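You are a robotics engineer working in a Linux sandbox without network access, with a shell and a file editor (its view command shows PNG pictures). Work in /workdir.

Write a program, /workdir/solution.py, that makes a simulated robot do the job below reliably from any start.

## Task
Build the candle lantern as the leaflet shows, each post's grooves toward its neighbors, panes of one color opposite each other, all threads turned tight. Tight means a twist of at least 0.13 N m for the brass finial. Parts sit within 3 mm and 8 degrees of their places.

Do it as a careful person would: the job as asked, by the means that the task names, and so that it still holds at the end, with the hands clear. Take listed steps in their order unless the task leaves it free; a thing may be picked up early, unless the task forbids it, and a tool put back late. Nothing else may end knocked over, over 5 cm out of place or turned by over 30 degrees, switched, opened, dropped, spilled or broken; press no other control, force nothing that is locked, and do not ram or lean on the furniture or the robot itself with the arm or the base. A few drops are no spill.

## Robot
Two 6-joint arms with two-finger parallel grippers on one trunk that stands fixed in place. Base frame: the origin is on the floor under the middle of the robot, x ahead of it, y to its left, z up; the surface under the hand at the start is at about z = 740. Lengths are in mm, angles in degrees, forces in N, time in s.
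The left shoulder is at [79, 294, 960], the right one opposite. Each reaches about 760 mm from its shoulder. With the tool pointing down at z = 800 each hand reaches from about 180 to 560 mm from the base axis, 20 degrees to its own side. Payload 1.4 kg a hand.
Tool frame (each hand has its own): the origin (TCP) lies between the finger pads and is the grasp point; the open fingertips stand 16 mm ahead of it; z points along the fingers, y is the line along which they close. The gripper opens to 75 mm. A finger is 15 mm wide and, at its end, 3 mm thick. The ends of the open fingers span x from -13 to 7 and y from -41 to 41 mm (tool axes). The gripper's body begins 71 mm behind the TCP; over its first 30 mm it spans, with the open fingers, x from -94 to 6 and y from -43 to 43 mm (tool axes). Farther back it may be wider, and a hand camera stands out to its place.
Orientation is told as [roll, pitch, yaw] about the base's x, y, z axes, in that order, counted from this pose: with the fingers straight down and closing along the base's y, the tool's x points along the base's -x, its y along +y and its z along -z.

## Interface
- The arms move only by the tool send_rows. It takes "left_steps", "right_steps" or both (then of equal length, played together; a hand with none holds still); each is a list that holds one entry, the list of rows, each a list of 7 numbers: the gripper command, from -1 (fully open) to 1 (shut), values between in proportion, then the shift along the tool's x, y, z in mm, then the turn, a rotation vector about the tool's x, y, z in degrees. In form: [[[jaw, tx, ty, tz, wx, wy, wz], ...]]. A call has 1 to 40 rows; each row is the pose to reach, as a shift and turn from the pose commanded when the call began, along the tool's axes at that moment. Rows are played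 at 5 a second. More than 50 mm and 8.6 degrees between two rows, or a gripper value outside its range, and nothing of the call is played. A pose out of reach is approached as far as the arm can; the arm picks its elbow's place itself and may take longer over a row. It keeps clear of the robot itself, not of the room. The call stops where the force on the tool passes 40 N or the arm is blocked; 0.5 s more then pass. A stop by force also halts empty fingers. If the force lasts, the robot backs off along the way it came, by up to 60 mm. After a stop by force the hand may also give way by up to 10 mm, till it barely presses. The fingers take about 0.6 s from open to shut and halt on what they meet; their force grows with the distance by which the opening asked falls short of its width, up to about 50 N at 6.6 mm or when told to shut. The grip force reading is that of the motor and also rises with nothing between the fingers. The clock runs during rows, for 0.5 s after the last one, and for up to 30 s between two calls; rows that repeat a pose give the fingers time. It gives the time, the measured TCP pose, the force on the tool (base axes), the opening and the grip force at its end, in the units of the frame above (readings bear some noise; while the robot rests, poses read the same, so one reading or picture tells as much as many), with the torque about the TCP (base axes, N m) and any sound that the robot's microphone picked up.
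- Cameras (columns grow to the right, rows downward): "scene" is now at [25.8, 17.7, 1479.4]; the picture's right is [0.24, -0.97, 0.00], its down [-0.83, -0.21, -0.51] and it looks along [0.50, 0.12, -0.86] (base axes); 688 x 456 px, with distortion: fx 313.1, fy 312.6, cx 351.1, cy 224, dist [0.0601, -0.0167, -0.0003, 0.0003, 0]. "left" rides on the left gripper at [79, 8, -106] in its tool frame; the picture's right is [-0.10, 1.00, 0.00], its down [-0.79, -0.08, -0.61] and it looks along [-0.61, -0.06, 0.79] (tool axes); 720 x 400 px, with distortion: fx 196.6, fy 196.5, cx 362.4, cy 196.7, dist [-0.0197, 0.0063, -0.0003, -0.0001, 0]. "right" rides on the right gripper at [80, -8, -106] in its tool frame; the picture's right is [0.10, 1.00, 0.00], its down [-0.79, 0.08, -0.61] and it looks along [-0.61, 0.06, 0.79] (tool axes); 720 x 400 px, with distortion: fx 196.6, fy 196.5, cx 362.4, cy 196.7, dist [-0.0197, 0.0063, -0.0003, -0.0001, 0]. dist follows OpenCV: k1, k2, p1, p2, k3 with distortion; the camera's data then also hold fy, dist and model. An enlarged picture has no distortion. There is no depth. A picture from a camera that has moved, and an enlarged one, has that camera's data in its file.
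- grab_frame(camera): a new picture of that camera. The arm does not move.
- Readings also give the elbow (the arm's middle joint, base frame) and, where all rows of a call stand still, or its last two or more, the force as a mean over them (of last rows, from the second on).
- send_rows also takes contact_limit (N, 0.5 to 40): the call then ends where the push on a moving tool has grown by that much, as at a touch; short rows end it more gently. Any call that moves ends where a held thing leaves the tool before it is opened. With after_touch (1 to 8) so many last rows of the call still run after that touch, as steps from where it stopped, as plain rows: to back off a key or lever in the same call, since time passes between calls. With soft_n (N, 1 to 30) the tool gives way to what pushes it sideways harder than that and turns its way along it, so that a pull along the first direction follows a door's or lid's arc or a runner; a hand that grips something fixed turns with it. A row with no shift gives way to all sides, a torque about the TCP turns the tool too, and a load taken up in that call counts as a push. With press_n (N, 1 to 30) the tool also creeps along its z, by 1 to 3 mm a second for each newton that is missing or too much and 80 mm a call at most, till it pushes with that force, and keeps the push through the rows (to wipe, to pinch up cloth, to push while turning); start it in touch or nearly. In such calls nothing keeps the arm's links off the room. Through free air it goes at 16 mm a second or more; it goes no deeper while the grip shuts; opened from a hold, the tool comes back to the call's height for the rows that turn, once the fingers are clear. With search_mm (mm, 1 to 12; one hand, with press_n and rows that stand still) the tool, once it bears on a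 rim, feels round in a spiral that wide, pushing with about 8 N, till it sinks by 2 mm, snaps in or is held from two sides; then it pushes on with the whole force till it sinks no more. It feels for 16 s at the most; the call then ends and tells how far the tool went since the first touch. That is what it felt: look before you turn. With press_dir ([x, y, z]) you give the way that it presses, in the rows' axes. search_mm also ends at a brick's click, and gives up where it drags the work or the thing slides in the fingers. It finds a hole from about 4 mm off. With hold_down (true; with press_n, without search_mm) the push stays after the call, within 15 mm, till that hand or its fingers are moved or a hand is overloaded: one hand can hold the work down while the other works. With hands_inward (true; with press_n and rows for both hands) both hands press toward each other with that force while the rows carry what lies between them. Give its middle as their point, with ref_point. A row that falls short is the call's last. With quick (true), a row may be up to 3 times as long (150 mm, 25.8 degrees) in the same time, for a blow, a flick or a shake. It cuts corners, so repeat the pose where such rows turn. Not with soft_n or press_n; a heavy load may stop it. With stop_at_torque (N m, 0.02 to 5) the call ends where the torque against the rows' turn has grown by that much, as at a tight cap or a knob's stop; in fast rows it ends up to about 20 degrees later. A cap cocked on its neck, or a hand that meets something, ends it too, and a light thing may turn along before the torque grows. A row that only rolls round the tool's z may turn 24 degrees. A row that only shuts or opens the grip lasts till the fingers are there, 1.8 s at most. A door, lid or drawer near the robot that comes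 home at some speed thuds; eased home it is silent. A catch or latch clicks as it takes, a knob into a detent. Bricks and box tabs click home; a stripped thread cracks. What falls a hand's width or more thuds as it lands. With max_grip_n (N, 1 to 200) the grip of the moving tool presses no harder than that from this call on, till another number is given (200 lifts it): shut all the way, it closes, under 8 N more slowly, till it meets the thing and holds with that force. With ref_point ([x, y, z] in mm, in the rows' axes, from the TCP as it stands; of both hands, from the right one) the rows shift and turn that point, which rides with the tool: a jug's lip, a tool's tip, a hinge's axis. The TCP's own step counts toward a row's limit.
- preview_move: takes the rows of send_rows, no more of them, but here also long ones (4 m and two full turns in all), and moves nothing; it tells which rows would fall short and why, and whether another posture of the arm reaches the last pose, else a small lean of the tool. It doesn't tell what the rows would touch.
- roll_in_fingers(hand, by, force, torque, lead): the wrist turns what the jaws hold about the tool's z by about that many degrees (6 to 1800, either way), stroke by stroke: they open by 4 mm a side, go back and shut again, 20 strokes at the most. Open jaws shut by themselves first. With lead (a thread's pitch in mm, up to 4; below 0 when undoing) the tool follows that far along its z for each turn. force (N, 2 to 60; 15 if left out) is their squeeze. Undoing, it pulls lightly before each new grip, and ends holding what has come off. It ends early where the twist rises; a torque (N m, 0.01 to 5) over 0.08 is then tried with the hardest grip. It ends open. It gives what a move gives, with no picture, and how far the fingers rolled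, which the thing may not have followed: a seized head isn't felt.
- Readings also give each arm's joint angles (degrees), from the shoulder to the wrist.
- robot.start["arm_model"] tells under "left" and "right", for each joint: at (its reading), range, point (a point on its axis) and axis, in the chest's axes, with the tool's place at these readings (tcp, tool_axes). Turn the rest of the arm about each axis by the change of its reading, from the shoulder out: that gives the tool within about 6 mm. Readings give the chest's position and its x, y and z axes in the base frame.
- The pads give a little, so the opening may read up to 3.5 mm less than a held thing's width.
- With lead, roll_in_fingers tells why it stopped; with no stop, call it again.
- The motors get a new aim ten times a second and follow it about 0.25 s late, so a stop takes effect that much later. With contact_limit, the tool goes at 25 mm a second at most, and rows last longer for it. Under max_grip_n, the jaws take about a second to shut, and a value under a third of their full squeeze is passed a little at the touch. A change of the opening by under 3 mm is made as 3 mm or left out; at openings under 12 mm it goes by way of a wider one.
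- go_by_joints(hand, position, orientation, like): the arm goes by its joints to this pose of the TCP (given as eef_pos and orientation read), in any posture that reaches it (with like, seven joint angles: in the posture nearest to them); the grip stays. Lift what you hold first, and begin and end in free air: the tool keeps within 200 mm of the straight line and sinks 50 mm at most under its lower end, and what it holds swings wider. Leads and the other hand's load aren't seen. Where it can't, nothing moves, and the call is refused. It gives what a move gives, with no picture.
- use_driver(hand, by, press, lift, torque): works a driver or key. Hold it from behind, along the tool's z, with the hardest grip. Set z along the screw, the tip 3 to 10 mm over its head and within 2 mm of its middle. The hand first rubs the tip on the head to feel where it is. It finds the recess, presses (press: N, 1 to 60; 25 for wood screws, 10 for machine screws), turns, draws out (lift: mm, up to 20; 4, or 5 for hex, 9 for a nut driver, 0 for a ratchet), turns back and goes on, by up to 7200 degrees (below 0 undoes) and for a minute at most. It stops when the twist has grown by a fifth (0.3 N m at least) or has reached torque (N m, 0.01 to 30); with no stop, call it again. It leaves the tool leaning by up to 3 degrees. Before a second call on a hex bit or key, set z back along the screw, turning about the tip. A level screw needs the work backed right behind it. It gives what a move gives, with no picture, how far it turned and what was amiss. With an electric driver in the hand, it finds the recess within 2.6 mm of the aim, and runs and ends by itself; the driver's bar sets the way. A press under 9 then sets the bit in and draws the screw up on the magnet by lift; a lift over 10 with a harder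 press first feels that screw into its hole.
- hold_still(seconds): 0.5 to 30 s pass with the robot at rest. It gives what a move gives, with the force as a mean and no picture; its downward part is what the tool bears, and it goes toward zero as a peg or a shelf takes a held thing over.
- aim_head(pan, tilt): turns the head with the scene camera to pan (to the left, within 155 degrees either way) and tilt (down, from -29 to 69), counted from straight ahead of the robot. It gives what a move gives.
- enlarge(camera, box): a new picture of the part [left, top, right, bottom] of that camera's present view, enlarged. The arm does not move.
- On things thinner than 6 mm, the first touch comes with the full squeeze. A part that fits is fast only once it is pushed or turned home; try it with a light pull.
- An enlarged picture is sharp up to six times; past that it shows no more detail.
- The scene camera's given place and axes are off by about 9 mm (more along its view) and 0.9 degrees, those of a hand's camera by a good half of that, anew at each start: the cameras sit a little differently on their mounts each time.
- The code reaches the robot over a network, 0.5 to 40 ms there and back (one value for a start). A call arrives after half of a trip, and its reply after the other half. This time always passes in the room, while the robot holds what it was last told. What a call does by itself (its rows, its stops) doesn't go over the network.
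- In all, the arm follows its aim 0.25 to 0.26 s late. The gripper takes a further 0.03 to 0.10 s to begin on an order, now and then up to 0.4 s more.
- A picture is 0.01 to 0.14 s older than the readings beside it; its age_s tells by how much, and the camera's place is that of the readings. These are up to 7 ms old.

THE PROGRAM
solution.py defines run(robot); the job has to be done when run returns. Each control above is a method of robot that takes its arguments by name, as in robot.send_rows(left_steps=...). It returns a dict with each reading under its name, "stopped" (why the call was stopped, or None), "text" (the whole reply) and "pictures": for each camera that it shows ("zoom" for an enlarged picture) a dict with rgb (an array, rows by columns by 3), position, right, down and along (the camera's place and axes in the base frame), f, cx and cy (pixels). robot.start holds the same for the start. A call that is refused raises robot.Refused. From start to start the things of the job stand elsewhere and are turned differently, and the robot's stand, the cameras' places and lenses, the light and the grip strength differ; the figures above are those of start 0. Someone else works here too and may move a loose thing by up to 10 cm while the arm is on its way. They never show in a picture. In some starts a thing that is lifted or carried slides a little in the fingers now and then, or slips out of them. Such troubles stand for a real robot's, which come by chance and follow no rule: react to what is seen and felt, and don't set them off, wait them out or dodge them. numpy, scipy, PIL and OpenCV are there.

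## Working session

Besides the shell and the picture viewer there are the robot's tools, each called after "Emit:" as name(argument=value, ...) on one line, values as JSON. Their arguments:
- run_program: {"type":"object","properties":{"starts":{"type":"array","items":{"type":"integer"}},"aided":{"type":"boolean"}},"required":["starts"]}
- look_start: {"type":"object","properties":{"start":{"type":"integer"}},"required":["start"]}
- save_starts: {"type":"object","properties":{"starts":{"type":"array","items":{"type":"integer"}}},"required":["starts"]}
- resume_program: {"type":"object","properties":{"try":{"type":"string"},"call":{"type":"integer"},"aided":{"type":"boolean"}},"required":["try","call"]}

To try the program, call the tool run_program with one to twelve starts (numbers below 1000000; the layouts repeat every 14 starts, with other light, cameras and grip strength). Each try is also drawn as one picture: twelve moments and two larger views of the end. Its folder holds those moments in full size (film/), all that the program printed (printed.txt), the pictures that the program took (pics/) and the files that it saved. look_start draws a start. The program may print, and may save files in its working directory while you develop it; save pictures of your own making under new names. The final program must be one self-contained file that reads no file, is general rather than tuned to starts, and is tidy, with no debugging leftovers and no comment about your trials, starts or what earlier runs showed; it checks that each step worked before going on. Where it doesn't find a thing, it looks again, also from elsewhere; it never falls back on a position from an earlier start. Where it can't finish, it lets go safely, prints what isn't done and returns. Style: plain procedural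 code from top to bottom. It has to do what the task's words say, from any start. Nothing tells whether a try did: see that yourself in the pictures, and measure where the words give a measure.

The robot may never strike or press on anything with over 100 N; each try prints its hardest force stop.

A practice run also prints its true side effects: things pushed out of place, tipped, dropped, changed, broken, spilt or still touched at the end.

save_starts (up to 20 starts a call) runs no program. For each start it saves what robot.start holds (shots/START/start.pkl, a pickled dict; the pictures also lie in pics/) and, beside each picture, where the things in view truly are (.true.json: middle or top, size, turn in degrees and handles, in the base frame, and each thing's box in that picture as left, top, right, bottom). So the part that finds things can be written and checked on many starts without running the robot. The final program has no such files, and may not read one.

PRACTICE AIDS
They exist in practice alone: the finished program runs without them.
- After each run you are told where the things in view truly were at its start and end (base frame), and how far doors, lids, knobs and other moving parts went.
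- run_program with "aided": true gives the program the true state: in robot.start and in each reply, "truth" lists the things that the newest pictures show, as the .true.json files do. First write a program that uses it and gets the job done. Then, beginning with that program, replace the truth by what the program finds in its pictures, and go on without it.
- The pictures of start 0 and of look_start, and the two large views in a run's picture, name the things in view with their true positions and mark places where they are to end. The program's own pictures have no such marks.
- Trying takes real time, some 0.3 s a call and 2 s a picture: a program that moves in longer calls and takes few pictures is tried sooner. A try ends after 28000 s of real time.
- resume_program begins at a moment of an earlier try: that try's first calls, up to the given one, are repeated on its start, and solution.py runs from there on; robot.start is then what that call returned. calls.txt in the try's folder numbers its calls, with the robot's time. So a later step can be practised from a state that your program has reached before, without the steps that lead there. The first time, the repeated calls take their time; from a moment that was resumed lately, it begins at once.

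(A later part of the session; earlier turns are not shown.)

Emit:
run_program(starts=[70,71,72,73,74,75,76,77,78,79,80,81], aided=true)

```text
start 70: the program ran to its end; ended at 1161 s after 776 calls; force stops 0; side effects: none; picture: runs/027_start70/film.png
truly, at the start (base frame, mm): lantern base middle [500.0, 213.0, 820.0], turned -87.0 degrees; grooved post middle [552.0, 37.0, 814.0], turned -85.0 degrees; grooved post middle [556.0, -13.0, 814.0], turned -85.0 degrees; grooved post middle [561.0, -62.0, 814.0], turned -85.0 degrees; grooved post middle [565.0, -112.0, 814.0], turned -85.0 degrees; candle cup middle [604.0, 373.0, 749.0], turned -162.0 degrees; pillar candle middle [349.0, 234.0, 774.0], turned 71.0 degrees; pink pane middle [370.0, 373.0, 808.0], turned -53.0 degrees; teal pane middle [442.0, 427.0, 808.0], turned -53.0 degrees; pink pane middle [410.0, 403.0, 808.0], turned -53.0 degrees; teal pane middle [482.0, 456.0, 808.0], turned -53.0 degrees; top frame middle [356.0, -18.0, 745.0], turned -120.0 degrees; brass finial middle [415.0, -203.0, 752.0], turned -11.0 degrees; brass finial middle [615.0, 93.0, 752.0], turned 78.0 degrees; brass finial middle [497.0, -207.0, 752.0], turned 117.0 degrees; brass finial middle [669.0, -161.0, 752.0], turned -103.0 degrees
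truly, at the end (base frame, mm): lantern base middle [333.0, 9.0, 820.0], turned -91.0 degrees; grooved post middle [340.0, 10.0, 770.0], turned -78.0 degrees; grooved post middle [384.0, 58.0, 818.0], turned -91.0 degrees; grooved post middle [284.0, 60.0, 818.0], turned -91.0 degrees; grooved post middle [282.0, -40.0, 818.0], turned -1.0 degrees; candle cup middle [604.0, 373.0, 749.0], turned -162.0 degrees; pillar candle middle [349.0, 234.0, 774.0], turned 71.0 degrees; pink pane middle [370.0, 373.0, 808.0], turned -53.0 degrees; teal pane middle [442.0, 427.0, 808.0], turned -53.0 degrees; pink pane middle [410.0, 403.0, 808.0], turned -53.0 degrees; teal pane middle [482.0, 456.0, 808.0], turned -53.0 degrees; top frame middle [456.0, -383.0, 745.0], turned 133.0 degrees; brass finial middle [415.0, -203.0, 752.0], turned -11.0 degrees; brass finial middle [615.0, 93.0, 752.0], turned 78.0 degrees; brass finial middle [284.0, 60.0, 907.0], turned 174.0 degrees; brass finial middle [669.0, -161.0, 752.0], turned -103.0 degrees
Trying again: the frame slipped out of the fingers
solution.py:881: RuntimeWarning: divide by zero encountered in scalar divide
  aside = np.arccos(min(radius / np.hypot(eye[0] - x, eye[1] - y), 1))
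Trying again: the post 3 slipped out of the fingers
Trying again: the post 0 slipped out of the fingers
Trying again: the post 1 slipped out of the fingers
Trying again: there is no way to reach the post 0
Trying again: there is no way to reach the post 1
Trying again: there is no way to reach the post 1
Trying again: there is no way to reach the post 1
Trying again: there is no way to reach the post 1
Trying again: there is no way to reach the post 1
Trying again: there is no way to reach the post 1
Trying again: there is no way to reach the post 1
CRASH KeyError('time')

start 71: the program ran to its end; ended at 1193 s after 708 calls; force stops 0; side effects: none; picture: runs/027_start71/film.png
truly, at the start (base frame, mm): lantern base middle [401.0, 233.0, 820.0], turned -101.0 degrees; grooved post middle [513.0, 48.0, 814.0], turned -91.0 degrees; grooved post middle [513.0, -2.0, 814.0], turned -91.0 degrees; grooved post middle [512.0, -52.0, 814.0], turned -91.0 degrees; grooved post middle [512.0, -102.0, 814.0], turned -91.0 degrees; candle cup middle [355.0, 416.0, 749.0], turned 167.0 degrees; pillar candle middle [551.0, 306.0, 774.0], turned -147.0 degrees; pink pane middle [436.0, 419.0, 808.0], turned -77.0 degrees; teal pane middle [524.0, 440.0, 808.0], turned -77.0 degrees; pink pane middle [485.0, 430.0, 808.0], turned -77.0 degrees; teal pane middle [572.0, 451.0, 808.0], turned -77.0 degrees; top frame middle [297.0, 17.0, 745.0], turned 29.0 degrees; brass finial middle [580.0, -179.0, 752.0], turned -103.0 degrees; brass finial middle [219.0, 195.0, 752.0], turned -147.0 degrees; brass finial middle [548.0, 149.0, 752.0], turned 161.0 degrees; brass finial middle [365.0, -193.0, 752.0], turned -101.0 degrees
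truly, at the end (base frame, mm): lantern base middle [301.0, -1.0, 820.0], turned -179.0 degrees; grooved post middle [513.0, 48.0, 814.0], turned -91.0 degrees; grooved post middle [513.0, -2.0, 814.0], turned -91.0 degrees; grooved post middle [512.0, -52.0, 814.0], turned -91.0 degrees; grooved post middle [512.0, -102.0, 814.0], turned -91.0 degrees; candle cup middle [301.0, -2.0, 765.0], turned 85.0 degrees; pillar candle middle [301.0, -2.0, 794.0], turned -81.0 degrees; pink pane middle [436.0, 419.0, 808.0], turned -77.0 degrees; teal pane middle [524.0, 440.0, 808.0], turned -77.0 degrees; pink pane middle [485.0, 430.0, 808.0], turned -77.0 degrees; teal pane middle [572.0, 451.0, 808.0], turned -77.0 degrees; top frame middle [363.0, -172.0, 745.0], turned 1.0 degrees; brass finial middle [580.0, -179.0, 752.0], turned -103.0 degrees; brass finial middle [219.0, 195.0, 752.0], turned -147.0 degrees; brass finial middle [350.0, 49.0, 907.0], turned 70.0 degrees; brass finial middle [308.0, 31.0, 770.0], turned 98.0 degrees
Trying again: the frame slipped out of the fingers
Trying again: the cup slipped out of the fingers
solution.py:881: RuntimeWarning: divide by zero encountered in scalar divide
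  aside = np.arccos(min(radius / np.hypot(eye[0] - x, eye[1] - y), 1))
Trying again: the cup slipped out of the fingers
Trying again: the candle is not where it was
Trying again: the candle slipped out of the fingers
Trying again: the candle slipped out of the fingers
Trying again: the finial 1 slipped out of the fingers
Trying again: the finial 2 slipped out of the fingers
Trying again: there is no way to reach the finial 2
Trying again: there is no way to reach the finial 2
Trying again: there is no way to reach the finial 2
Trying again: there is no way to reach the finial 2
Trying again: there is no way to reach the finial 2
Trying again: there is no way to reach the finial 2
Trying again: there is no way to reach the finial 2
Trying again: there is no way to reach the finial 2
Trying again: there is no way to reach the finial 2
CRASH KeyError('time')

start 72: the program ran to its end; ended at 1287 s after 797 calls; force stops 0; side effects: none; picture: runs/027_start72/film.png
truly, at the start (base frame, mm): lantern base middle [549.0, 161.0, 820.0], turned 162.0 degrees; grooved post middle [492.0, -31.0, 814.0], turned -76.0 degrees; grooved post middle [504.0, -80.0, 814.0], turned -76.0 degrees; grooved post middle [516.0, -128.0, 814.0], turned -76.0 degrees; grooved post middle [529.0, -177.0, 814.0], turned -76.0 degrees; candle cup middle [402.0, 99.0, 749.0], turned -118.0 degrees; pillar candle middle [617.0, -24.0, 774.0], turned -141.0 degrees; pink pane middle [279.0, 323.0, 808.0], turned -86.0 degrees; teal pane middle [369.0, 330.0, 808.0], turned -86.0 degrees; pink pane middle [329.0, 327.0, 808.0], turned -86.0 degrees; teal pane middle [419.0, 333.0, 808.0], turned -86.0 degrees; top frame middle [378.0, -382.0, 745.0], turned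 -92.0 degrees; brass finial middle [528.0, -282.0, 752.0], turned 38.0 degrees; brass finial middle [356.0, -205.0, 752.0], turned -63.0 degrees; brass finial middle [368.0, 7.0, 752.0], turned -160.0 degrees; brass finial middle [670.0, -237.0, 752.0], turned -174.0 degrees
truly, at the end (base frame, mm): lantern base middle [308.0, -41.0, 820.0], turned 178.0 degrees; grooved post middle [492.0, -31.0, 814.0], turned -75.0 degrees; grooved post middle [505.0, -80.0, 814.0], turned -76.0 degrees; grooved post middle [517.0, -128.0, 814.0], turned -91.0 degrees; grooved post middle [529.0, -176.0, 814.0], turned -76.0 degrees; candle cup middle [402.0, 99.0, 749.0], turned -118.0 degrees; pillar candle middle [539.0, 127.0, 774.0], turned -141.0 degrees; pink pane middle [279.0, 323.0, 808.0], turned -86.0 degrees; teal pane middle [369.0, 330.0, 808.0], turned -86.0 degrees; pink pane middle [329.0, 327.0, 808.0], turned -86.0 degrees; teal pane middle [419.0, 333.0, 808.0], turned -86.0 degrees; top frame middle [378.0, -382.0, 745.0], turned -92.0 degrees; brass finial middle [256.0, -89.0, 907.0], turned -164.0 degrees; brass finial middle [356.0, -92.0, 907.0], turned -172.0 degrees; brass finial middle [260.0, 11.0, 907.0], turned -130.0 degrees; brass finial middle [360.0, 7.0, 907.0], turned 126.0 degrees
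solution.py:881: RuntimeWarning: divide by zero encountered in scalar divide
  aside = np.arccos(min(radius / np.hypot(eye[0] - x, eye[1] - y), 1))
Trying again: the finial 1 slipped out of the fingers
Trying again: the finial 2 is not where it was
Trying again: the finial 2 slipped out of the fingers
Trying again: the finial 0 slipped out of the fingers
Trying again: there is no way to reach the finial 0
Trying again: there is no way to reach the finial 0
Trying again: there is no way to reach the finial 0
Trying again: there is no way to reach the finial 0
Trying again: there is no way to reach the finial 0
Trying again: there is no way to reach the finial 0
Trying again: the finial 3 slipped out of the fingers
CRASH KeyError('time')

start 73: the program ran to its end; ended at 1338 s after 852 calls; force stops 0; side effects: none; picture: runs/027_start73/film.png
truly, at the start (base frame, mm): lantern base middle [509.0, 213.0, 820.0], turned -77.0 degrees; grooved post middle [548.0, 8.0, 814.0], turned -88.0 degrees; grooved post middle [550.0, -42.0, 814.0], turned -88.0 degrees; grooved post middle [552.0, -92.0, 814.0], turned -88.0 degrees; grooved post middle [554.0, -142.0, 814.0], turned -88.0 degrees; candle cup middle [292.0, 303.0, 749.0], turned -80.0 degrees; pillar candle middle [336.0, 212.0, 774.0], turned 8.0 degrees; pink pane middle [466.0, 407.0, 808.0], turned -79.0 degrees; teal pane middle [554.0, 424.0, 808.0], turned -79.0 degrees; pink pane middle [515.0, 416.0, 808.0], turned -79.0 degrees; teal pane middle [603.0, 434.0, 808.0], turned -79.0 degrees; top frame middle [415.0, -46.0, 745.0], turned -90.0 degrees; brass finial middle [297.0, -108.0, 752.0], turned 146.0 degrees; brass finial middle [622.0, -32.0, 752.0], turned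 122.0 degrees; brass finial middle [280.0, 67.0, 752.0], turned -166.0 degrees; brass finial middle [459.0, -191.0, 752.0], turned -170.0 degrees
truly, at the end (base frame, mm): lantern base middle [325.0, 21.0, 820.0], turned -91.0 degrees; grooved post middle [548.0, 8.0, 814.0], turned -88.0 degrees; grooved post middle [550.0, -42.0, 814.0], turned -88.0 degrees; grooved post middle [552.0, -92.0, 814.0], turned -88.0 degrees; grooved post middle [554.0, -142.0, 814.0], turned -88.0 degrees; candle cup middle [365.0, 268.0, 749.0], turned -84.0 degrees; pillar candle middle [327.0, 17.0, 790.0], turned 72.0 degrees; pink pane middle [466.0, 407.0, 808.0], turned -79.0 degrees; teal pane middle [554.0, 424.0, 808.0], turned -79.0 degrees; pink pane middle [515.0, 416.0, 808.0], turned -79.0 degrees; teal pane middle [603.0, 434.0, 808.0], turned -79.0 degrees; top frame middle [361.0, -340.0, 745.0], turned -120.0 degrees; brass finial middle [297.0, -108.0, 752.0], turned 146.0 degrees; brass finial middle [622.0, -32.0, 752.0], turned 122.0 degrees; brass finial middle [274.0, 198.0, 752.0], turned -98.0 degrees; brass finial middle [459.0, -191.0, 752.0], turned -170.0 degrees
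Trying again: the frame slipped out of the fingers
Trying again: the finial 0 slipped out of the fingers
solution.py:881: RuntimeWarning: divide by zero encountered in scalar divide
  aside = np.arccos(min(radius / np.hypot(eye[0] - x, eye[1] - y), 1))
Trying again: the finial 0 slipped out of the fingers
Trying again: there is no way to reach the finial 0
Trying again: something is in the way of the fingers at the finial 0
Trying again: there is no way to reach the finial 0
Trying again: something is in the way of the fingers at the finial 0
Trying again: there is no way to reach the finial 0
Trying again: there is no way to reach the finial 0
Trying again: there is no way to reach the finial 0
Trying again: there is no way to reach the finial 0
Trying again: there is no way to reach the finial 0
Trying again: the candle slipped out of the fingers
Trying again: something is in the way of the fingers at the candle
Trying again: the candle slipped out of the fingers
Trying again: the candle slipped out of the fingers
CRASH KeyError('time')

start 74: the program ran to its end; ended at 1378 s after 1106 calls; force stops 0; side effects: none; picture: runs/027_start74/film.png
truly, at the start (base frame, mm): lantern base middle [572.0, 217.0, 820.0], turned -98.0 degrees; grooved post middle [498.0, 55.0, 814.0], turned -99.0 degrees; grooved post middle [490.0, 6.0, 814.0], turned -99.0 degrees; grooved post middle [482.0, -44.0, 814.0], turned -99.0 degrees; grooved post middle [475.0, -93.0, 814.0], turned -99.0 degrees; candle cup middle [394.0, 228.0, 749.0], turned 153.0 degrees; pillar candle middle [395.0, 352.0, 774.0], turned -137.0 degrees; pink pane middle [468.0, 434.0, 808.0], turned -91.0 degrees; teal pane middle [558.0, 432.0, 808.0], turned -91.0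 degrees; pink pane middle [518.0, 433.0, 808.0], turned -91.0 degrees; teal pane middle [608.0, 431.0, 808.0], turned -91.0 degrees; top frame middle [337.0, -47.0, 745.0], turned -100.0 degrees; brass finial middle [486.0, -163.0, 752.0], turned 43.0 degrees; brass finial middle [386.0, -275.0, 752.0], turned -130.0 degrees; brass finial middle [592.0, 104.0, 752.0], turned 13.0 degrees; brass finial middle [446.0, 127.0, 752.0], turned 101.0 degrees
truly, at the end (base frame, mm): lantern base middle [317.0, 34.0, 820.0], turned -180.0 degrees; grooved post middle [498.0, 55.0, 814.0], turned -99.0 degrees; grooved post middle [490.0, 6.0, 814.0], turned -99.0 degrees; grooved post middle [482.0, -44.0, 814.0], turned -99.0 degrees; grooved post middle [475.0, -93.0, 814.0], turned -99.0 degrees; candle cup middle [394.0, 228.0, 749.0], turned 153.0 degrees; pillar candle middle [318.0, 33.0, 790.0], turned -23.0 degrees; pink pane middle [468.0, 434.0, 808.0], turned -91.0 degrees; teal pane middle [558.0, 432.0, 808.0], turned -91.0 degrees; pink pane middle [518.0, 433.0, 808.0], turned -91.0 degrees; teal pane middle [608.0, 431.0, 808.0], turned -91.0 degrees; top frame middle [553.0, -347.0, 745.0], turned -72.0 degrees; brass finial middle [486.0, -163.0, 752.0], turned 43.0 degrees; brass finial middle [386.0, -275.0, 752.0], turned -130.0 degrees; brass finial middle [592.0, 104.0, 752.0], turned 13.0 degrees; brass finial middle [446.0, 127.0, 752.0], turned 101.0 degrees
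Trying again: the frame slipped out of the fingers
Trying again: the base is not where it was
Trying again: the candle slipped out of the fingers
solution.py:881: RuntimeWarning: divide by zero encountered in scalar divide
  aside = np.arccos(min(radius / np.hypot(eye[0] - x, eye[1] - y), 1))
Trying again: the candle slipped out of the fingers
Trying again: the candle slipped out of the fingers
CRASH KeyError('time')

start 75: the program ran to its end; ended at 1285 s after 1061 calls; force stops 0; side effects: lantern post is still touched; picture: runs/027_start75/film.png
truly, at the start (base frame, mm): lantern base middle [539.0, 126.0, 820.0], turned -104.0 degrees; grooved post middle [578.0, -19.0, 814.0], turned -120.0 degrees; grooved post middle [553.0, -62.0, 814.0], turned -120.0 degrees; grooved post middle [527.0, -105.0, 814.0], turned -120.0 degrees; grooved post middle [502.0, -149.0, 814.0], turned -120.0 degrees; candle cup middle [452.0, 261.0, 749.0], turned 74.0 degrees; pillar candle middle [291.0, 350.0, 774.0], turned 137.0 degrees; pink pane middle [409.0, 468.0, 808.0], turned -115.0 degrees; teal pane middle [490.0, 431.0, 808.0], turned -115.0 degrees; pink pane middle [454.0, 447.0, 808.0], turned -115.0 degrees; teal pane middle [536.0, 410.0, 808.0], turned -115.0 degrees; top frame middle [364.0, -27.0, 745.0], turned 3.0 degrees; brass finial middle [400.0, 184.0, 752.0], turned 15.0 degrees; brass finial middle [309.0, 89.0, 752.0], turned 23.0 degrees; brass finial middle [349.0, -143.0, 752.0], turned 25.0 degrees; brass finial middle [475.0, -306.0, 752.0], turned 155.0 degrees
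truly, at the end (base frame, mm): lantern base middle [317.0, -20.0, 820.0], turned -90.0 degrees; grooved post middle [578.0, -19.0, 814.0], turned -120.0 degrees; grooved post middle [553.0, -62.0, 814.0], turned -120.0 degrees; grooved post middle [267.0, -70.0, 985.0], turned 0.0 degrees; grooved post middle [502.0, -149.0, 814.0], turned -120.0 degrees; candle cup middle [452.0, 261.0, 749.0], turned 74.0 degrees; pillar candle middle [291.0, 350.0, 774.0], turned 137.0 degrees; pink pane middle [409.0, 468.0, 808.0], turned -115.0 degrees; teal pane middle [490.0, 431.0, 808.0], turned -115.0 degrees; pink pane middle [454.0, 447.0, 808.0], turned -115.0 degrees; teal pane middle [536.0, 410.0, 808.0], turned -115.0 degrees; top frame middle [545.0, -462.0, 745.0], turned 174.0 degrees; brass finial middle [266.0, 30.0, 907.0], turned -60.0 degrees; brass finial middle [366.0, 31.0, 907.0], turned -8.0 degrees; brass finial middle [367.0, -69.0, 907.0], turned 7.0 degrees; brass finial middle [267.0, -70.0, 907.0], turned 38.0 degrees
Trying again: the frame slipped out of the fingers
Trying again: the finial 0 slipped out of the fingers
solution.py:881: RuntimeWarning: divide by zero encountered in scalar divide
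  aside = np.arccos(min(radius / np.hypot(eye[0] - x, eye[1] - y), 1))
Trying again: the finial 3 slipped out of the fingers
Trying again: the finial 1 slipped out of the fingers
Trying again: the finial 2 slipped out of the fingers
Trying again: the post 2 slipped out of the fingers
Trying again: the post 2 does not go in
Trying again: the post 2 does not go in
CRASH KeyError('time')

start 76: the program ran to its end; ended at 1363 s after 850 calls; force stops 0; side effects: none; picture: runs/027_start76/film.png
truly, at the start (base frame, mm): lantern base middle [385.0, 245.0, 820.0], turned -3.0 degrees; grooved post middle [545.0, -7.0, 814.0], turned -93.0 degrees; grooved post middle [542.0, -57.0, 814.0], turned -93.0 degrees; grooved post middle [540.0, -107.0, 814.0], turned -93.0 degrees; grooved post middle [537.0, -157.0, 814.0], turned -93.0 degrees; candle cup middle [540.0, 168.0, 749.0], turned 8.0 degrees; pillar candle middle [520.0, 303.0, 774.0], turned 137.0 degrees; pink pane middle [356.0, 421.0, 808.0], turned -58.0 degrees; teal pane middle [432.0, 469.0, 808.0], turned -58.0 degrees; pink pane middle [398.0, 448.0, 808.0], turned -58.0 degrees; teal pane middle [474.0, 496.0, 808.0], turned -58.0 degrees; top frame middle [380.0, 42.0, 745.0], turned -119.0 degrees; brass finial middle [471.0, -175.0, 752.0], turned -176.0 degrees; brass finial middle [393.0, -123.0, 752.0], turned -155.0 degrees; brass finial middle [640.0, -149.0, 752.0], turned -151.0 degrees; brass finial middle [537.0, -299.0, 752.0], turned 43.0 degrees
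truly, at the end (base frame, mm): lantern base middle [313.0, -4.0, 820.0], turned -89.0 degrees; grooved post middle [362.0, 47.0, 818.0], turned 180.0 degrees; grooved post middle [262.0, 46.0, 818.0], turned -90.0 degrees; grooved post middle [363.0, -53.0, 818.0], turned 91.0 degrees; grooved post middle [264.0, -55.0, 818.0], turned 91.0 degrees; candle cup middle [540.0, 168.0, 749.0], turned 8.0 degrees; pillar candle middle [520.0, 303.0, 774.0], turned 137.0 degrees; pink pane middle [366.0, 428.0, 808.0], turned -58.0 degrees; teal pane middle [437.0, 472.0, 808.0], turned -58.0 degrees; pink pane middle [404.0, 451.0, 808.0], turned -58.0 degrees; teal pane middle [480.0, 498.0, 808.0], turned -58.0 degrees; top frame middle [350.0, -305.0, 745.0], turned 77.0 degrees; brass finial middle [471.0, -175.0, 752.0], turned -175.0 degrees; brass finial middle [396.0, -122.0, 752.0], turned -154.0 degrees; brass finial middle [640.0, -149.0, 752.0], turned -151.0 degrees; brass finial middle [511.0, -319.0, 752.0], turned -91.0 degrees
Trying again: the frame is not where it was
Trying again: the frame slipped out of the fingers
Trying again: the post 2 slipped out of the fingers
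Trying again: the post 3 slipped out of the fingers
Trying again: the post 3 slipped out of the fingers
Trying again: the post 0 slipped out of the fingers
Trying again: the post 1 slipped out of the fingers
Trying again: there is no way to reach the post 1
Trying again: there is no way to reach the post 1
Trying again: the finial 1 slipped out of the fingers
solution.py:881: RuntimeWarning: divide by zero encountered in scalar divide
  aside = np.arccos(min(radius / np.hypot(eye[0] - x, eye[1] - y), 1))
Trying again: the finial 2 slipped out of the fingers
CRASH KeyError('time')

start 77: the program ran to its end; ended at 1134 s after 863 calls; force stops 0; side effects: lantern post is still touched; picture: runs/027_start77/film.png
truly, at the start (base frame, mm): lantern base middle [537.0, 142.0, 820.0], turned 167.0 degrees; grooved post middle [541.0, -66.0, 814.0], turned -90.0 degrees; grooved post middle [541.0, -116.0, 814.0], turned -90.0 degrees; grooved post middle [541.0, -166.0, 814.0], turned -90.0 degrees; grooved post middle [541.0, -216.0, 814.0], turned -90.0 degrees; candle cup middle [392.0, 95.0, 749.0], turned -143.0 degrees; pillar candle middle [353.0, 245.0, 774.0], turned -18.0 degrees; pink pane middle [376.0, 385.0, 808.0], turned -104.0 degrees; teal pane middle [463.0, 363.0, 808.0], turned -104.0 degrees; pink pane middle [424.0, 373.0, 808.0], turned -104.0 degrees; teal pane middle [512.0, 352.0, 808.0], turned -104.0 degrees; top frame middle [367.0, -109.0, 745.0], turned -29.0 degrees; brass finial middle [591.0, -10.0, 752.0], turned 81.0 degrees; brass finial middle [481.0, -351.0, 752.0], turned 77.0 degrees; brass finial middle [458.0, -239.0, 752.0], turned 77.0 degrees; pane holder middle [444.0, 368.0, 754.0], turned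 -104.0 degrees
truly, at the end (base frame, mm): lantern base middle [321.0, -31.0, 820.0], turned -176.0 degrees; grooved post middle [274.0, -85.0, 818.0], turned 95.0 degrees; grooved post middle [540.0, -116.0, 814.0], turned -90.0 degrees; grooved post middle [78.0, -557.0, 1001.0], turned -175.0 degrees; grooved post middle [267.0, 15.0, 822.0], turned -112.0 degrees; candle cup middle [392.0, 95.0, 749.0], turned -143.0 degrees; pillar candle middle [353.0, 245.0, 774.0], turned -18.0 degrees; pink pane middle [376.0, 385.0, 808.0], turned -104.0 degrees; teal pane middle [463.0, 363.0, 808.0], turned -104.0 degrees; pink pane middle [424.0, 373.0, 808.0], turned -104.0 degrees; teal pane middle [512.0, 352.0, 808.0], turned -104.0 degrees; top frame middle [363.0, -460.0, 745.0], turned -30.0 degrees; brass finial middle [591.0, -10.0, 752.0], turned 81.0 degrees; brass finial middle [481.0, -351.0, 752.0], turned 77.0 degrees; brass finial middle [458.0, -239.0, 752.0], turned 77.0 degrees
solution.py:881: RuntimeWarning: divide by zero encountered in scalar divide
  aside = np.arccos(min(radius / np.hypot(eye[0] - x, eye[1] - y), 1))
Trying again: the frame slipped out of the fingers
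Trying again: the post 0 slipped out of the fingers
Trying again: the post 2 slipped out of the fingers
Trying again: the post 3 slipped out of the fingers
Trying again: the post 2 sticks
Trying again: the post 2 sticks
Trying again: the post 2 sticks
Trying again: the post 2 sticks
Trying again: the post 2 sticks
CRASH KeyError('time')

start 78: the program ran to its end; ended at 1291 s after 893 calls; force stops 0; side effects: none; picture: runs/027_start78/film.png
truly, at the start (base frame, mm): lantern base middle [452.0, -3.0, 820.0], turned 28.0 degrees; grooved post middle [484.0, -216.0, 814.0], turned -135.0 degrees; grooved post middle [449.0, -251.0, 814.0], turned -135.0 degrees; grooved post middle [414.0, -286.0, 814.0], turned -135.0 degrees; grooved post middle [378.0, -322.0, 814.0], turned -135.0 degrees; candle cup middle [527.0, 170.0, 749.0], turned -65.0 degrees; pillar candle middle [589.0, 97.0, 774.0], turned -176.0 degrees; pink pane middle [676.0, 180.0, 808.0], turned -137.0 degrees; teal pane middle [737.0, 114.0, 808.0], turned -137.0 degrees; pink pane middle [710.0, 143.0, 808.0], turned -137.0 degrees; teal pane middle [771.0, 77.0, 808.0], turned -137.0 degrees; top frame middle [630.0, -103.0, 745.0], turned -137.0 degrees; brass finial middle [549.0, -262.0, 752.0], turned -54.0 degrees; brass finial middle [309.0, -297.0, 752.0], turned 71.0 degrees; brass finial middle [354.0, -241.0, 752.0], turned -80.0 degrees; brass finial middle [367.0, -88.0, 752.0], turned 34.0 degrees
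truly, at the end (base frame, mm): lantern base middle [425.0, 29.0, 820.0], turned 0.0 degrees; grooved post middle [376.0, -21.0, 818.0], turned 91.0 degrees; grooved post middle [475.0, -22.0, 818.0], turned 89.0 degrees; grooved post middle [376.0, 78.0, 818.0], turned -90.0 degrees; grooved post middle [475.0, 78.0, 818.0], turned -179.0 degrees; candle cup middle [537.0, 207.0, 749.0], turned 21.0 degrees; pillar candle middle [589.0, 97.0, 774.0], turned -176.0 degrees; pink pane middle [676.0, 180.0, 808.0], turned -137.0 degrees; teal pane middle [737.0, 114.0, 808.0], turned -137.0 degrees; pink pane middle [710.0, 143.0, 808.0], turned -137.0 degrees; teal pane middle [771.0, 77.0, 808.0], turned -137.0 degrees; top frame middle [630.0, -103.0, 745.0], turned -137.0 degrees; brass finial middle [549.0, -262.0, 752.0], turned -54.0 degrees; brass finial middle [309.0, -297.0, 752.0], turned 71.0 degrees; brass finial middle [277.0, -239.0, 752.0], turned -78.0 degrees; brass finial middle [367.0, -88.0, 752.0], turned 34.0 degrees
Trying again: the post 0 slipped out of the fingers
Trying again: the post 1 slipped out of the fingers
Trying again: the post 0 slipped out of the fingers
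solution.py:881: RuntimeWarning: divide by zero encountered in scalar divide
  aside = np.arccos(min(radius / np.hypot(eye[0] - x, eye[1] - y), 1))
Trying again: the post 2 slipped out of the fingers
Trying again: the post 1 faces another way
Trying again: the post 3 slipped out of the fingers
Trying again: the cup slipped out of the fingers
CRASH KeyError('time')

start 79: the program ran to its end; ended at 1203 s after 732 calls; force stops 0; side effects: lantern cup was dropped, not set down; lantern candle was dropped, not set down; picture: runs/027_start79/film.png
truly, at the start (base frame, mm): lantern base middle [525.0, 218.0, 820.0], turned -74.0 degrees; grooved post middle [657.0, 64.0, 814.0], turned -88.0 degrees; grooved post middle [659.0, 14.0, 814.0], turned -88.0 degrees; grooved post middle [660.0, -36.0, 814.0], turned -88.0 degrees; grooved post middle [662.0, -86.0, 814.0], turned -88.0 degrees; candle cup middle [369.0, 228.0, 749.0], turned 46.0 degrees; pillar candle middle [653.0, 265.0, 774.0], turned -115.0 degrees; pink pane middle [444.0, 423.0, 808.0], turned -91.0 degrees; teal pane middle [534.0, 422.0, 808.0], turned -91.0 degrees; pink pane middle [494.0, 423.0, 808.0], turned -91.0 degrees; teal pane middle [584.0, 421.0, 808.0], turned -91.0 degrees; top frame middle [411.0, -42.0, 745.0], turned 37.0 degrees; brass finial middle [439.0, -261.0, 752.0], turned 37.0 degrees; brass finial middle [458.0, -206.0, 752.0], turned 67.0 degrees; brass finial middle [562.0, -198.0, 752.0], turned -97.0 degrees; brass finial middle [386.0, -202.0, 752.0], turned -137.0 degrees
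truly, at the end (base frame, mm): lantern base middle [369.0, 0.0, 820.0], turned -91.0 degrees; grooved post middle [657.0, 64.0, 814.0], turned -88.0 degrees; grooved post middle [659.0, 14.0, 814.0], turned -88.0 degrees; grooved post middle [660.0, -36.0, 814.0], turned -88.0 degrees; grooved post middle [662.0, -86.0, 814.0], turned -88.0 degrees; candle cup middle [369.0, 0.0, 765.0], turned -24.0 degrees; pillar candle middle [405.0, -29.0, 780.0], turned -61.0 degrees; pink pane middle [444.0, 423.0, 808.0], turned -91.0 degrees; teal pane middle [534.0, 422.0, 808.0], turned -91.0 degrees; pink pane middle [494.0, 423.0, 808.0], turned -91.0 degrees; teal pane middle [584.0, 421.0, 808.0], turned -91.0 degrees; top frame middle [530.0, -412.0, 745.0], turned 127.0 degrees; brass finial middle [439.0, -261.0, 752.0], turned 37.0 degrees; brass finial middle [339.0, -250.0, 752.0], turned 28.0 degrees; brass finial middle [562.0, -198.0, 752.0], turned -97.0 degrees; brass finial middle [416.0, -164.0, 752.0], turned -130.0 degrees
Trying again: the frame slipped out of the fingers
Trying again: the cup slipped out of the fingers
solution.py:881: RuntimeWarning: divide by zero encountered in scalar divide
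  aside = np.arccos(min(radius / np.hypot(eye[0] - x, eye[1] - y), 1))
Trying again: the cup slipped out of the fingers
Trying again: the candle slipped out of the fingers
Trying again: the candle slipped out of the fingers
Trying again: there is no way to reach the candle
Trying again: there is no way to reach the candle
Trying again: there is no way to reach the candle
Trying again: there is no way to reach the candle
Trying again: there is no way to reach the candle
Trying again: there is no way to reach the candle
Trying again: there is no way to reach the candle
Trying again: there is no way to reach the candle
Trying again: there is no way to reach the candle
Trying again: the finial 1 slipped out of the fingers
Trying again: the finial 1 slipped out of the fingers
Trying again: the finial 0 slipped out of the fingers
CRASH KeyError('time')

start 80: the program ran to its end; ended at 1255 s after 990 calls; force stops 0; side effects: lantern post on the floor; picture: runs/027_start80/film.png
truly, at the start (base frame, mm): lantern base middle [523.0, 227.0, 820.0], turned -132.0 degrees; grooved post middle [642.0, 71.0, 814.0], turned -86.0 degrees; grooved post middle [646.0, 21.0, 814.0], turned -86.0 degrees; grooved post middle [650.0, -28.0, 814.0], turned -86.0 degrees; grooved post middle [654.0, -78.0, 814.0], turned -86.0 degrees; candle cup middle [636.0, 424.0, 749.0], turned 68.0 degrees; pillar candle middle [301.0, 248.0, 774.0], turned 84.0 degrees; pink pane middle [381.0, 461.0, 808.0], turned -70.0 degrees; teal pane middle [466.0, 492.0, 808.0], turned -70.0 degrees; pink pane middle [428.0, 478.0, 808.0], turned -70.0 degrees; teal pane middle [512.0, 509.0, 808.0], turned -70.0 degrees; top frame middle [387.0, -61.0, 745.0], turned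 168.0 degrees; brass finial middle [553.0, 74.0, 752.0], turned -77.0 degrees; brass finial middle [567.0, -185.0, 752.0], turned 51.0 degrees; brass finial middle [618.0, -169.0, 752.0], turned 171.0 degrees; brass finial middle [493.0, -280.0, 752.0], turned -21.0 degrees
truly, at the end (base frame, mm): lantern base middle [325.0, -5.0, 820.0], turned 179.0 degrees; grooved post middle [642.0, 71.0, 814.0], turned -86.0 degrees; grooved post middle [646.0, 21.0, 814.0], turned -86.0 degrees; grooved post middle [649.0, -29.0, 814.0], turned -86.0 degrees; grooved post middle [338.0, -1081.0, 10.0], turned 158.0 degrees; candle cup middle [636.0, 424.0, 749.0], turned 68.0 degrees; pillar candle middle [301.0, 248.0, 774.0], turned 84.0 degrees; pink pane middle [381.0, 461.0, 808.0], turned -70.0 degrees; teal pane middle [466.0, 492.0, 808.0], turned -70.0 degrees; pink pane middle [428.0, 478.0, 808.0], turned -70.0 degrees; teal pane middle [512.0, 509.0, 808.0], turned -70.0 degrees; top frame middle [349.0, -366.0, 745.0], turned 73.0 degrees; brass finial middle [376.0, 45.0, 907.0], turned -101.0 degrees; brass finial middle [276.0, 46.0, 907.0], turned 111.0 degrees; brass finial middle [375.0, -55.0, 907.0], turned -101.0 degrees; brass finial middle [275.0, -54.0, 907.0], turned 21.0 degrees
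Trying again: the frame slipped out of the fingers
Trying again: the finial 0 slipped out of the fingers
solution.py:881: RuntimeWarning: divide by zero encountered in scalar divide
  aside = np.arccos(min(radius / np.hypot(eye[0] - x, eye[1] - y), 1))
Trying again: the finial 3 slipped out of the fingers
Trying again: the post 3 does not go in
Trying again: the post 3 does not go in
Trying again: the post 3 is not where it was set down
CRASH KeyError('time')

start 81: the program ran to its end; ended at 1427 s after 1110 calls; force stops 0; side effects: none; picture: runs/027_start81/film.png
truly, at the start (base frame, mm): lantern base middle [507.0, 20.0, 820.0], turned -2.0 degrees; grooved post middle [573.0, -107.0, 814.0], turned -103.0 degrees; grooved post middle [561.0, -155.0, 814.0], turned -103.0 degrees; grooved post middle [550.0, -204.0, 814.0], turned -103.0 degrees; grooved post middle [539.0, -253.0, 814.0], turned -103.0 degrees; candle cup middle [376.0, 111.0, 749.0], turned -21.0 degrees; pillar candle middle [591.0, 154.0, 774.0], turned 103.0 degrees; pink pane middle [354.0, 264.0, 808.0], turned -86.0 degrees; teal pane middle [444.0, 270.0, 808.0], turned -86.0 degrees; pink pane middle [404.0, 267.0, 808.0], turned -86.0 degrees; teal pane middle [494.0, 273.0, 808.0], turned -86.0 degrees; top frame middle [414.0, -166.0, 745.0], turned -6.0 degrees; brass finial middle [360.0, -14.0, 752.0], turned -110.0 degrees; brass finial middle [524.0, -318.0, 752.0], turned 106.0 degrees; brass finial middle [294.0, -269.0, 752.0], turned -84.0 degrees; brass finial middle [457.0, -299.0, 752.0], turned -2.0 degrees
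truly, at the end (base frame, mm): lantern base middle [324.0, -20.0, 820.0], turned 0.0 degrees; grooved post middle [573.0, -107.0, 814.0], turned -103.0 degrees; grooved post middle [561.0, -155.0, 814.0], turned -103.0 degrees; grooved post middle [550.0, -204.0, 814.0], turned -103.0 degrees; grooved post middle [539.0, -253.0, 814.0], turned -103.0 degrees; candle cup middle [376.0, 111.0, 749.0], turned -21.0 degrees; pillar candle middle [324.0, -20.0, 790.0], turned -8.0 degrees; pink pane middle [354.0, 264.0, 808.0], turned -86.0 degrees; teal pane middle [444.0, 270.0, 808.0], turned -86.0 degrees; pink pane middle [404.0, 267.0, 808.0], turned -86.0 degrees; teal pane middle [494.0, 273.0, 808.0], turned -86.0 degrees; top frame middle [355.0, -447.0, 745.0], turned 24.0 degrees; brass finial middle [379.0, -125.0, 752.0], turned -98.0 degrees; brass finial middle [524.0, -318.0, 752.0], turned 106.0 degrees; brass finial middle [294.0, -269.0, 752.0], turned -84.0 degrees; brass finial middle [457.0, -299.0, 752.0], turned -2.0 degrees
Trying again: the frame slipped out of the fingers
Trying again: the finial 1 slipped out of the fingers
solution.py:881: RuntimeWarning: divide by zero encountered in scalar divide
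  aside = np.arccos(min(radius / np.hypot(eye[0] - x, eye[1] - y), 1))
Trying again: the fingers did not get the finial 1
Trying again: the candle slipped out of the fingers
Trying again: the candle slipped out of the fingers
CRASH KeyError('time')
```

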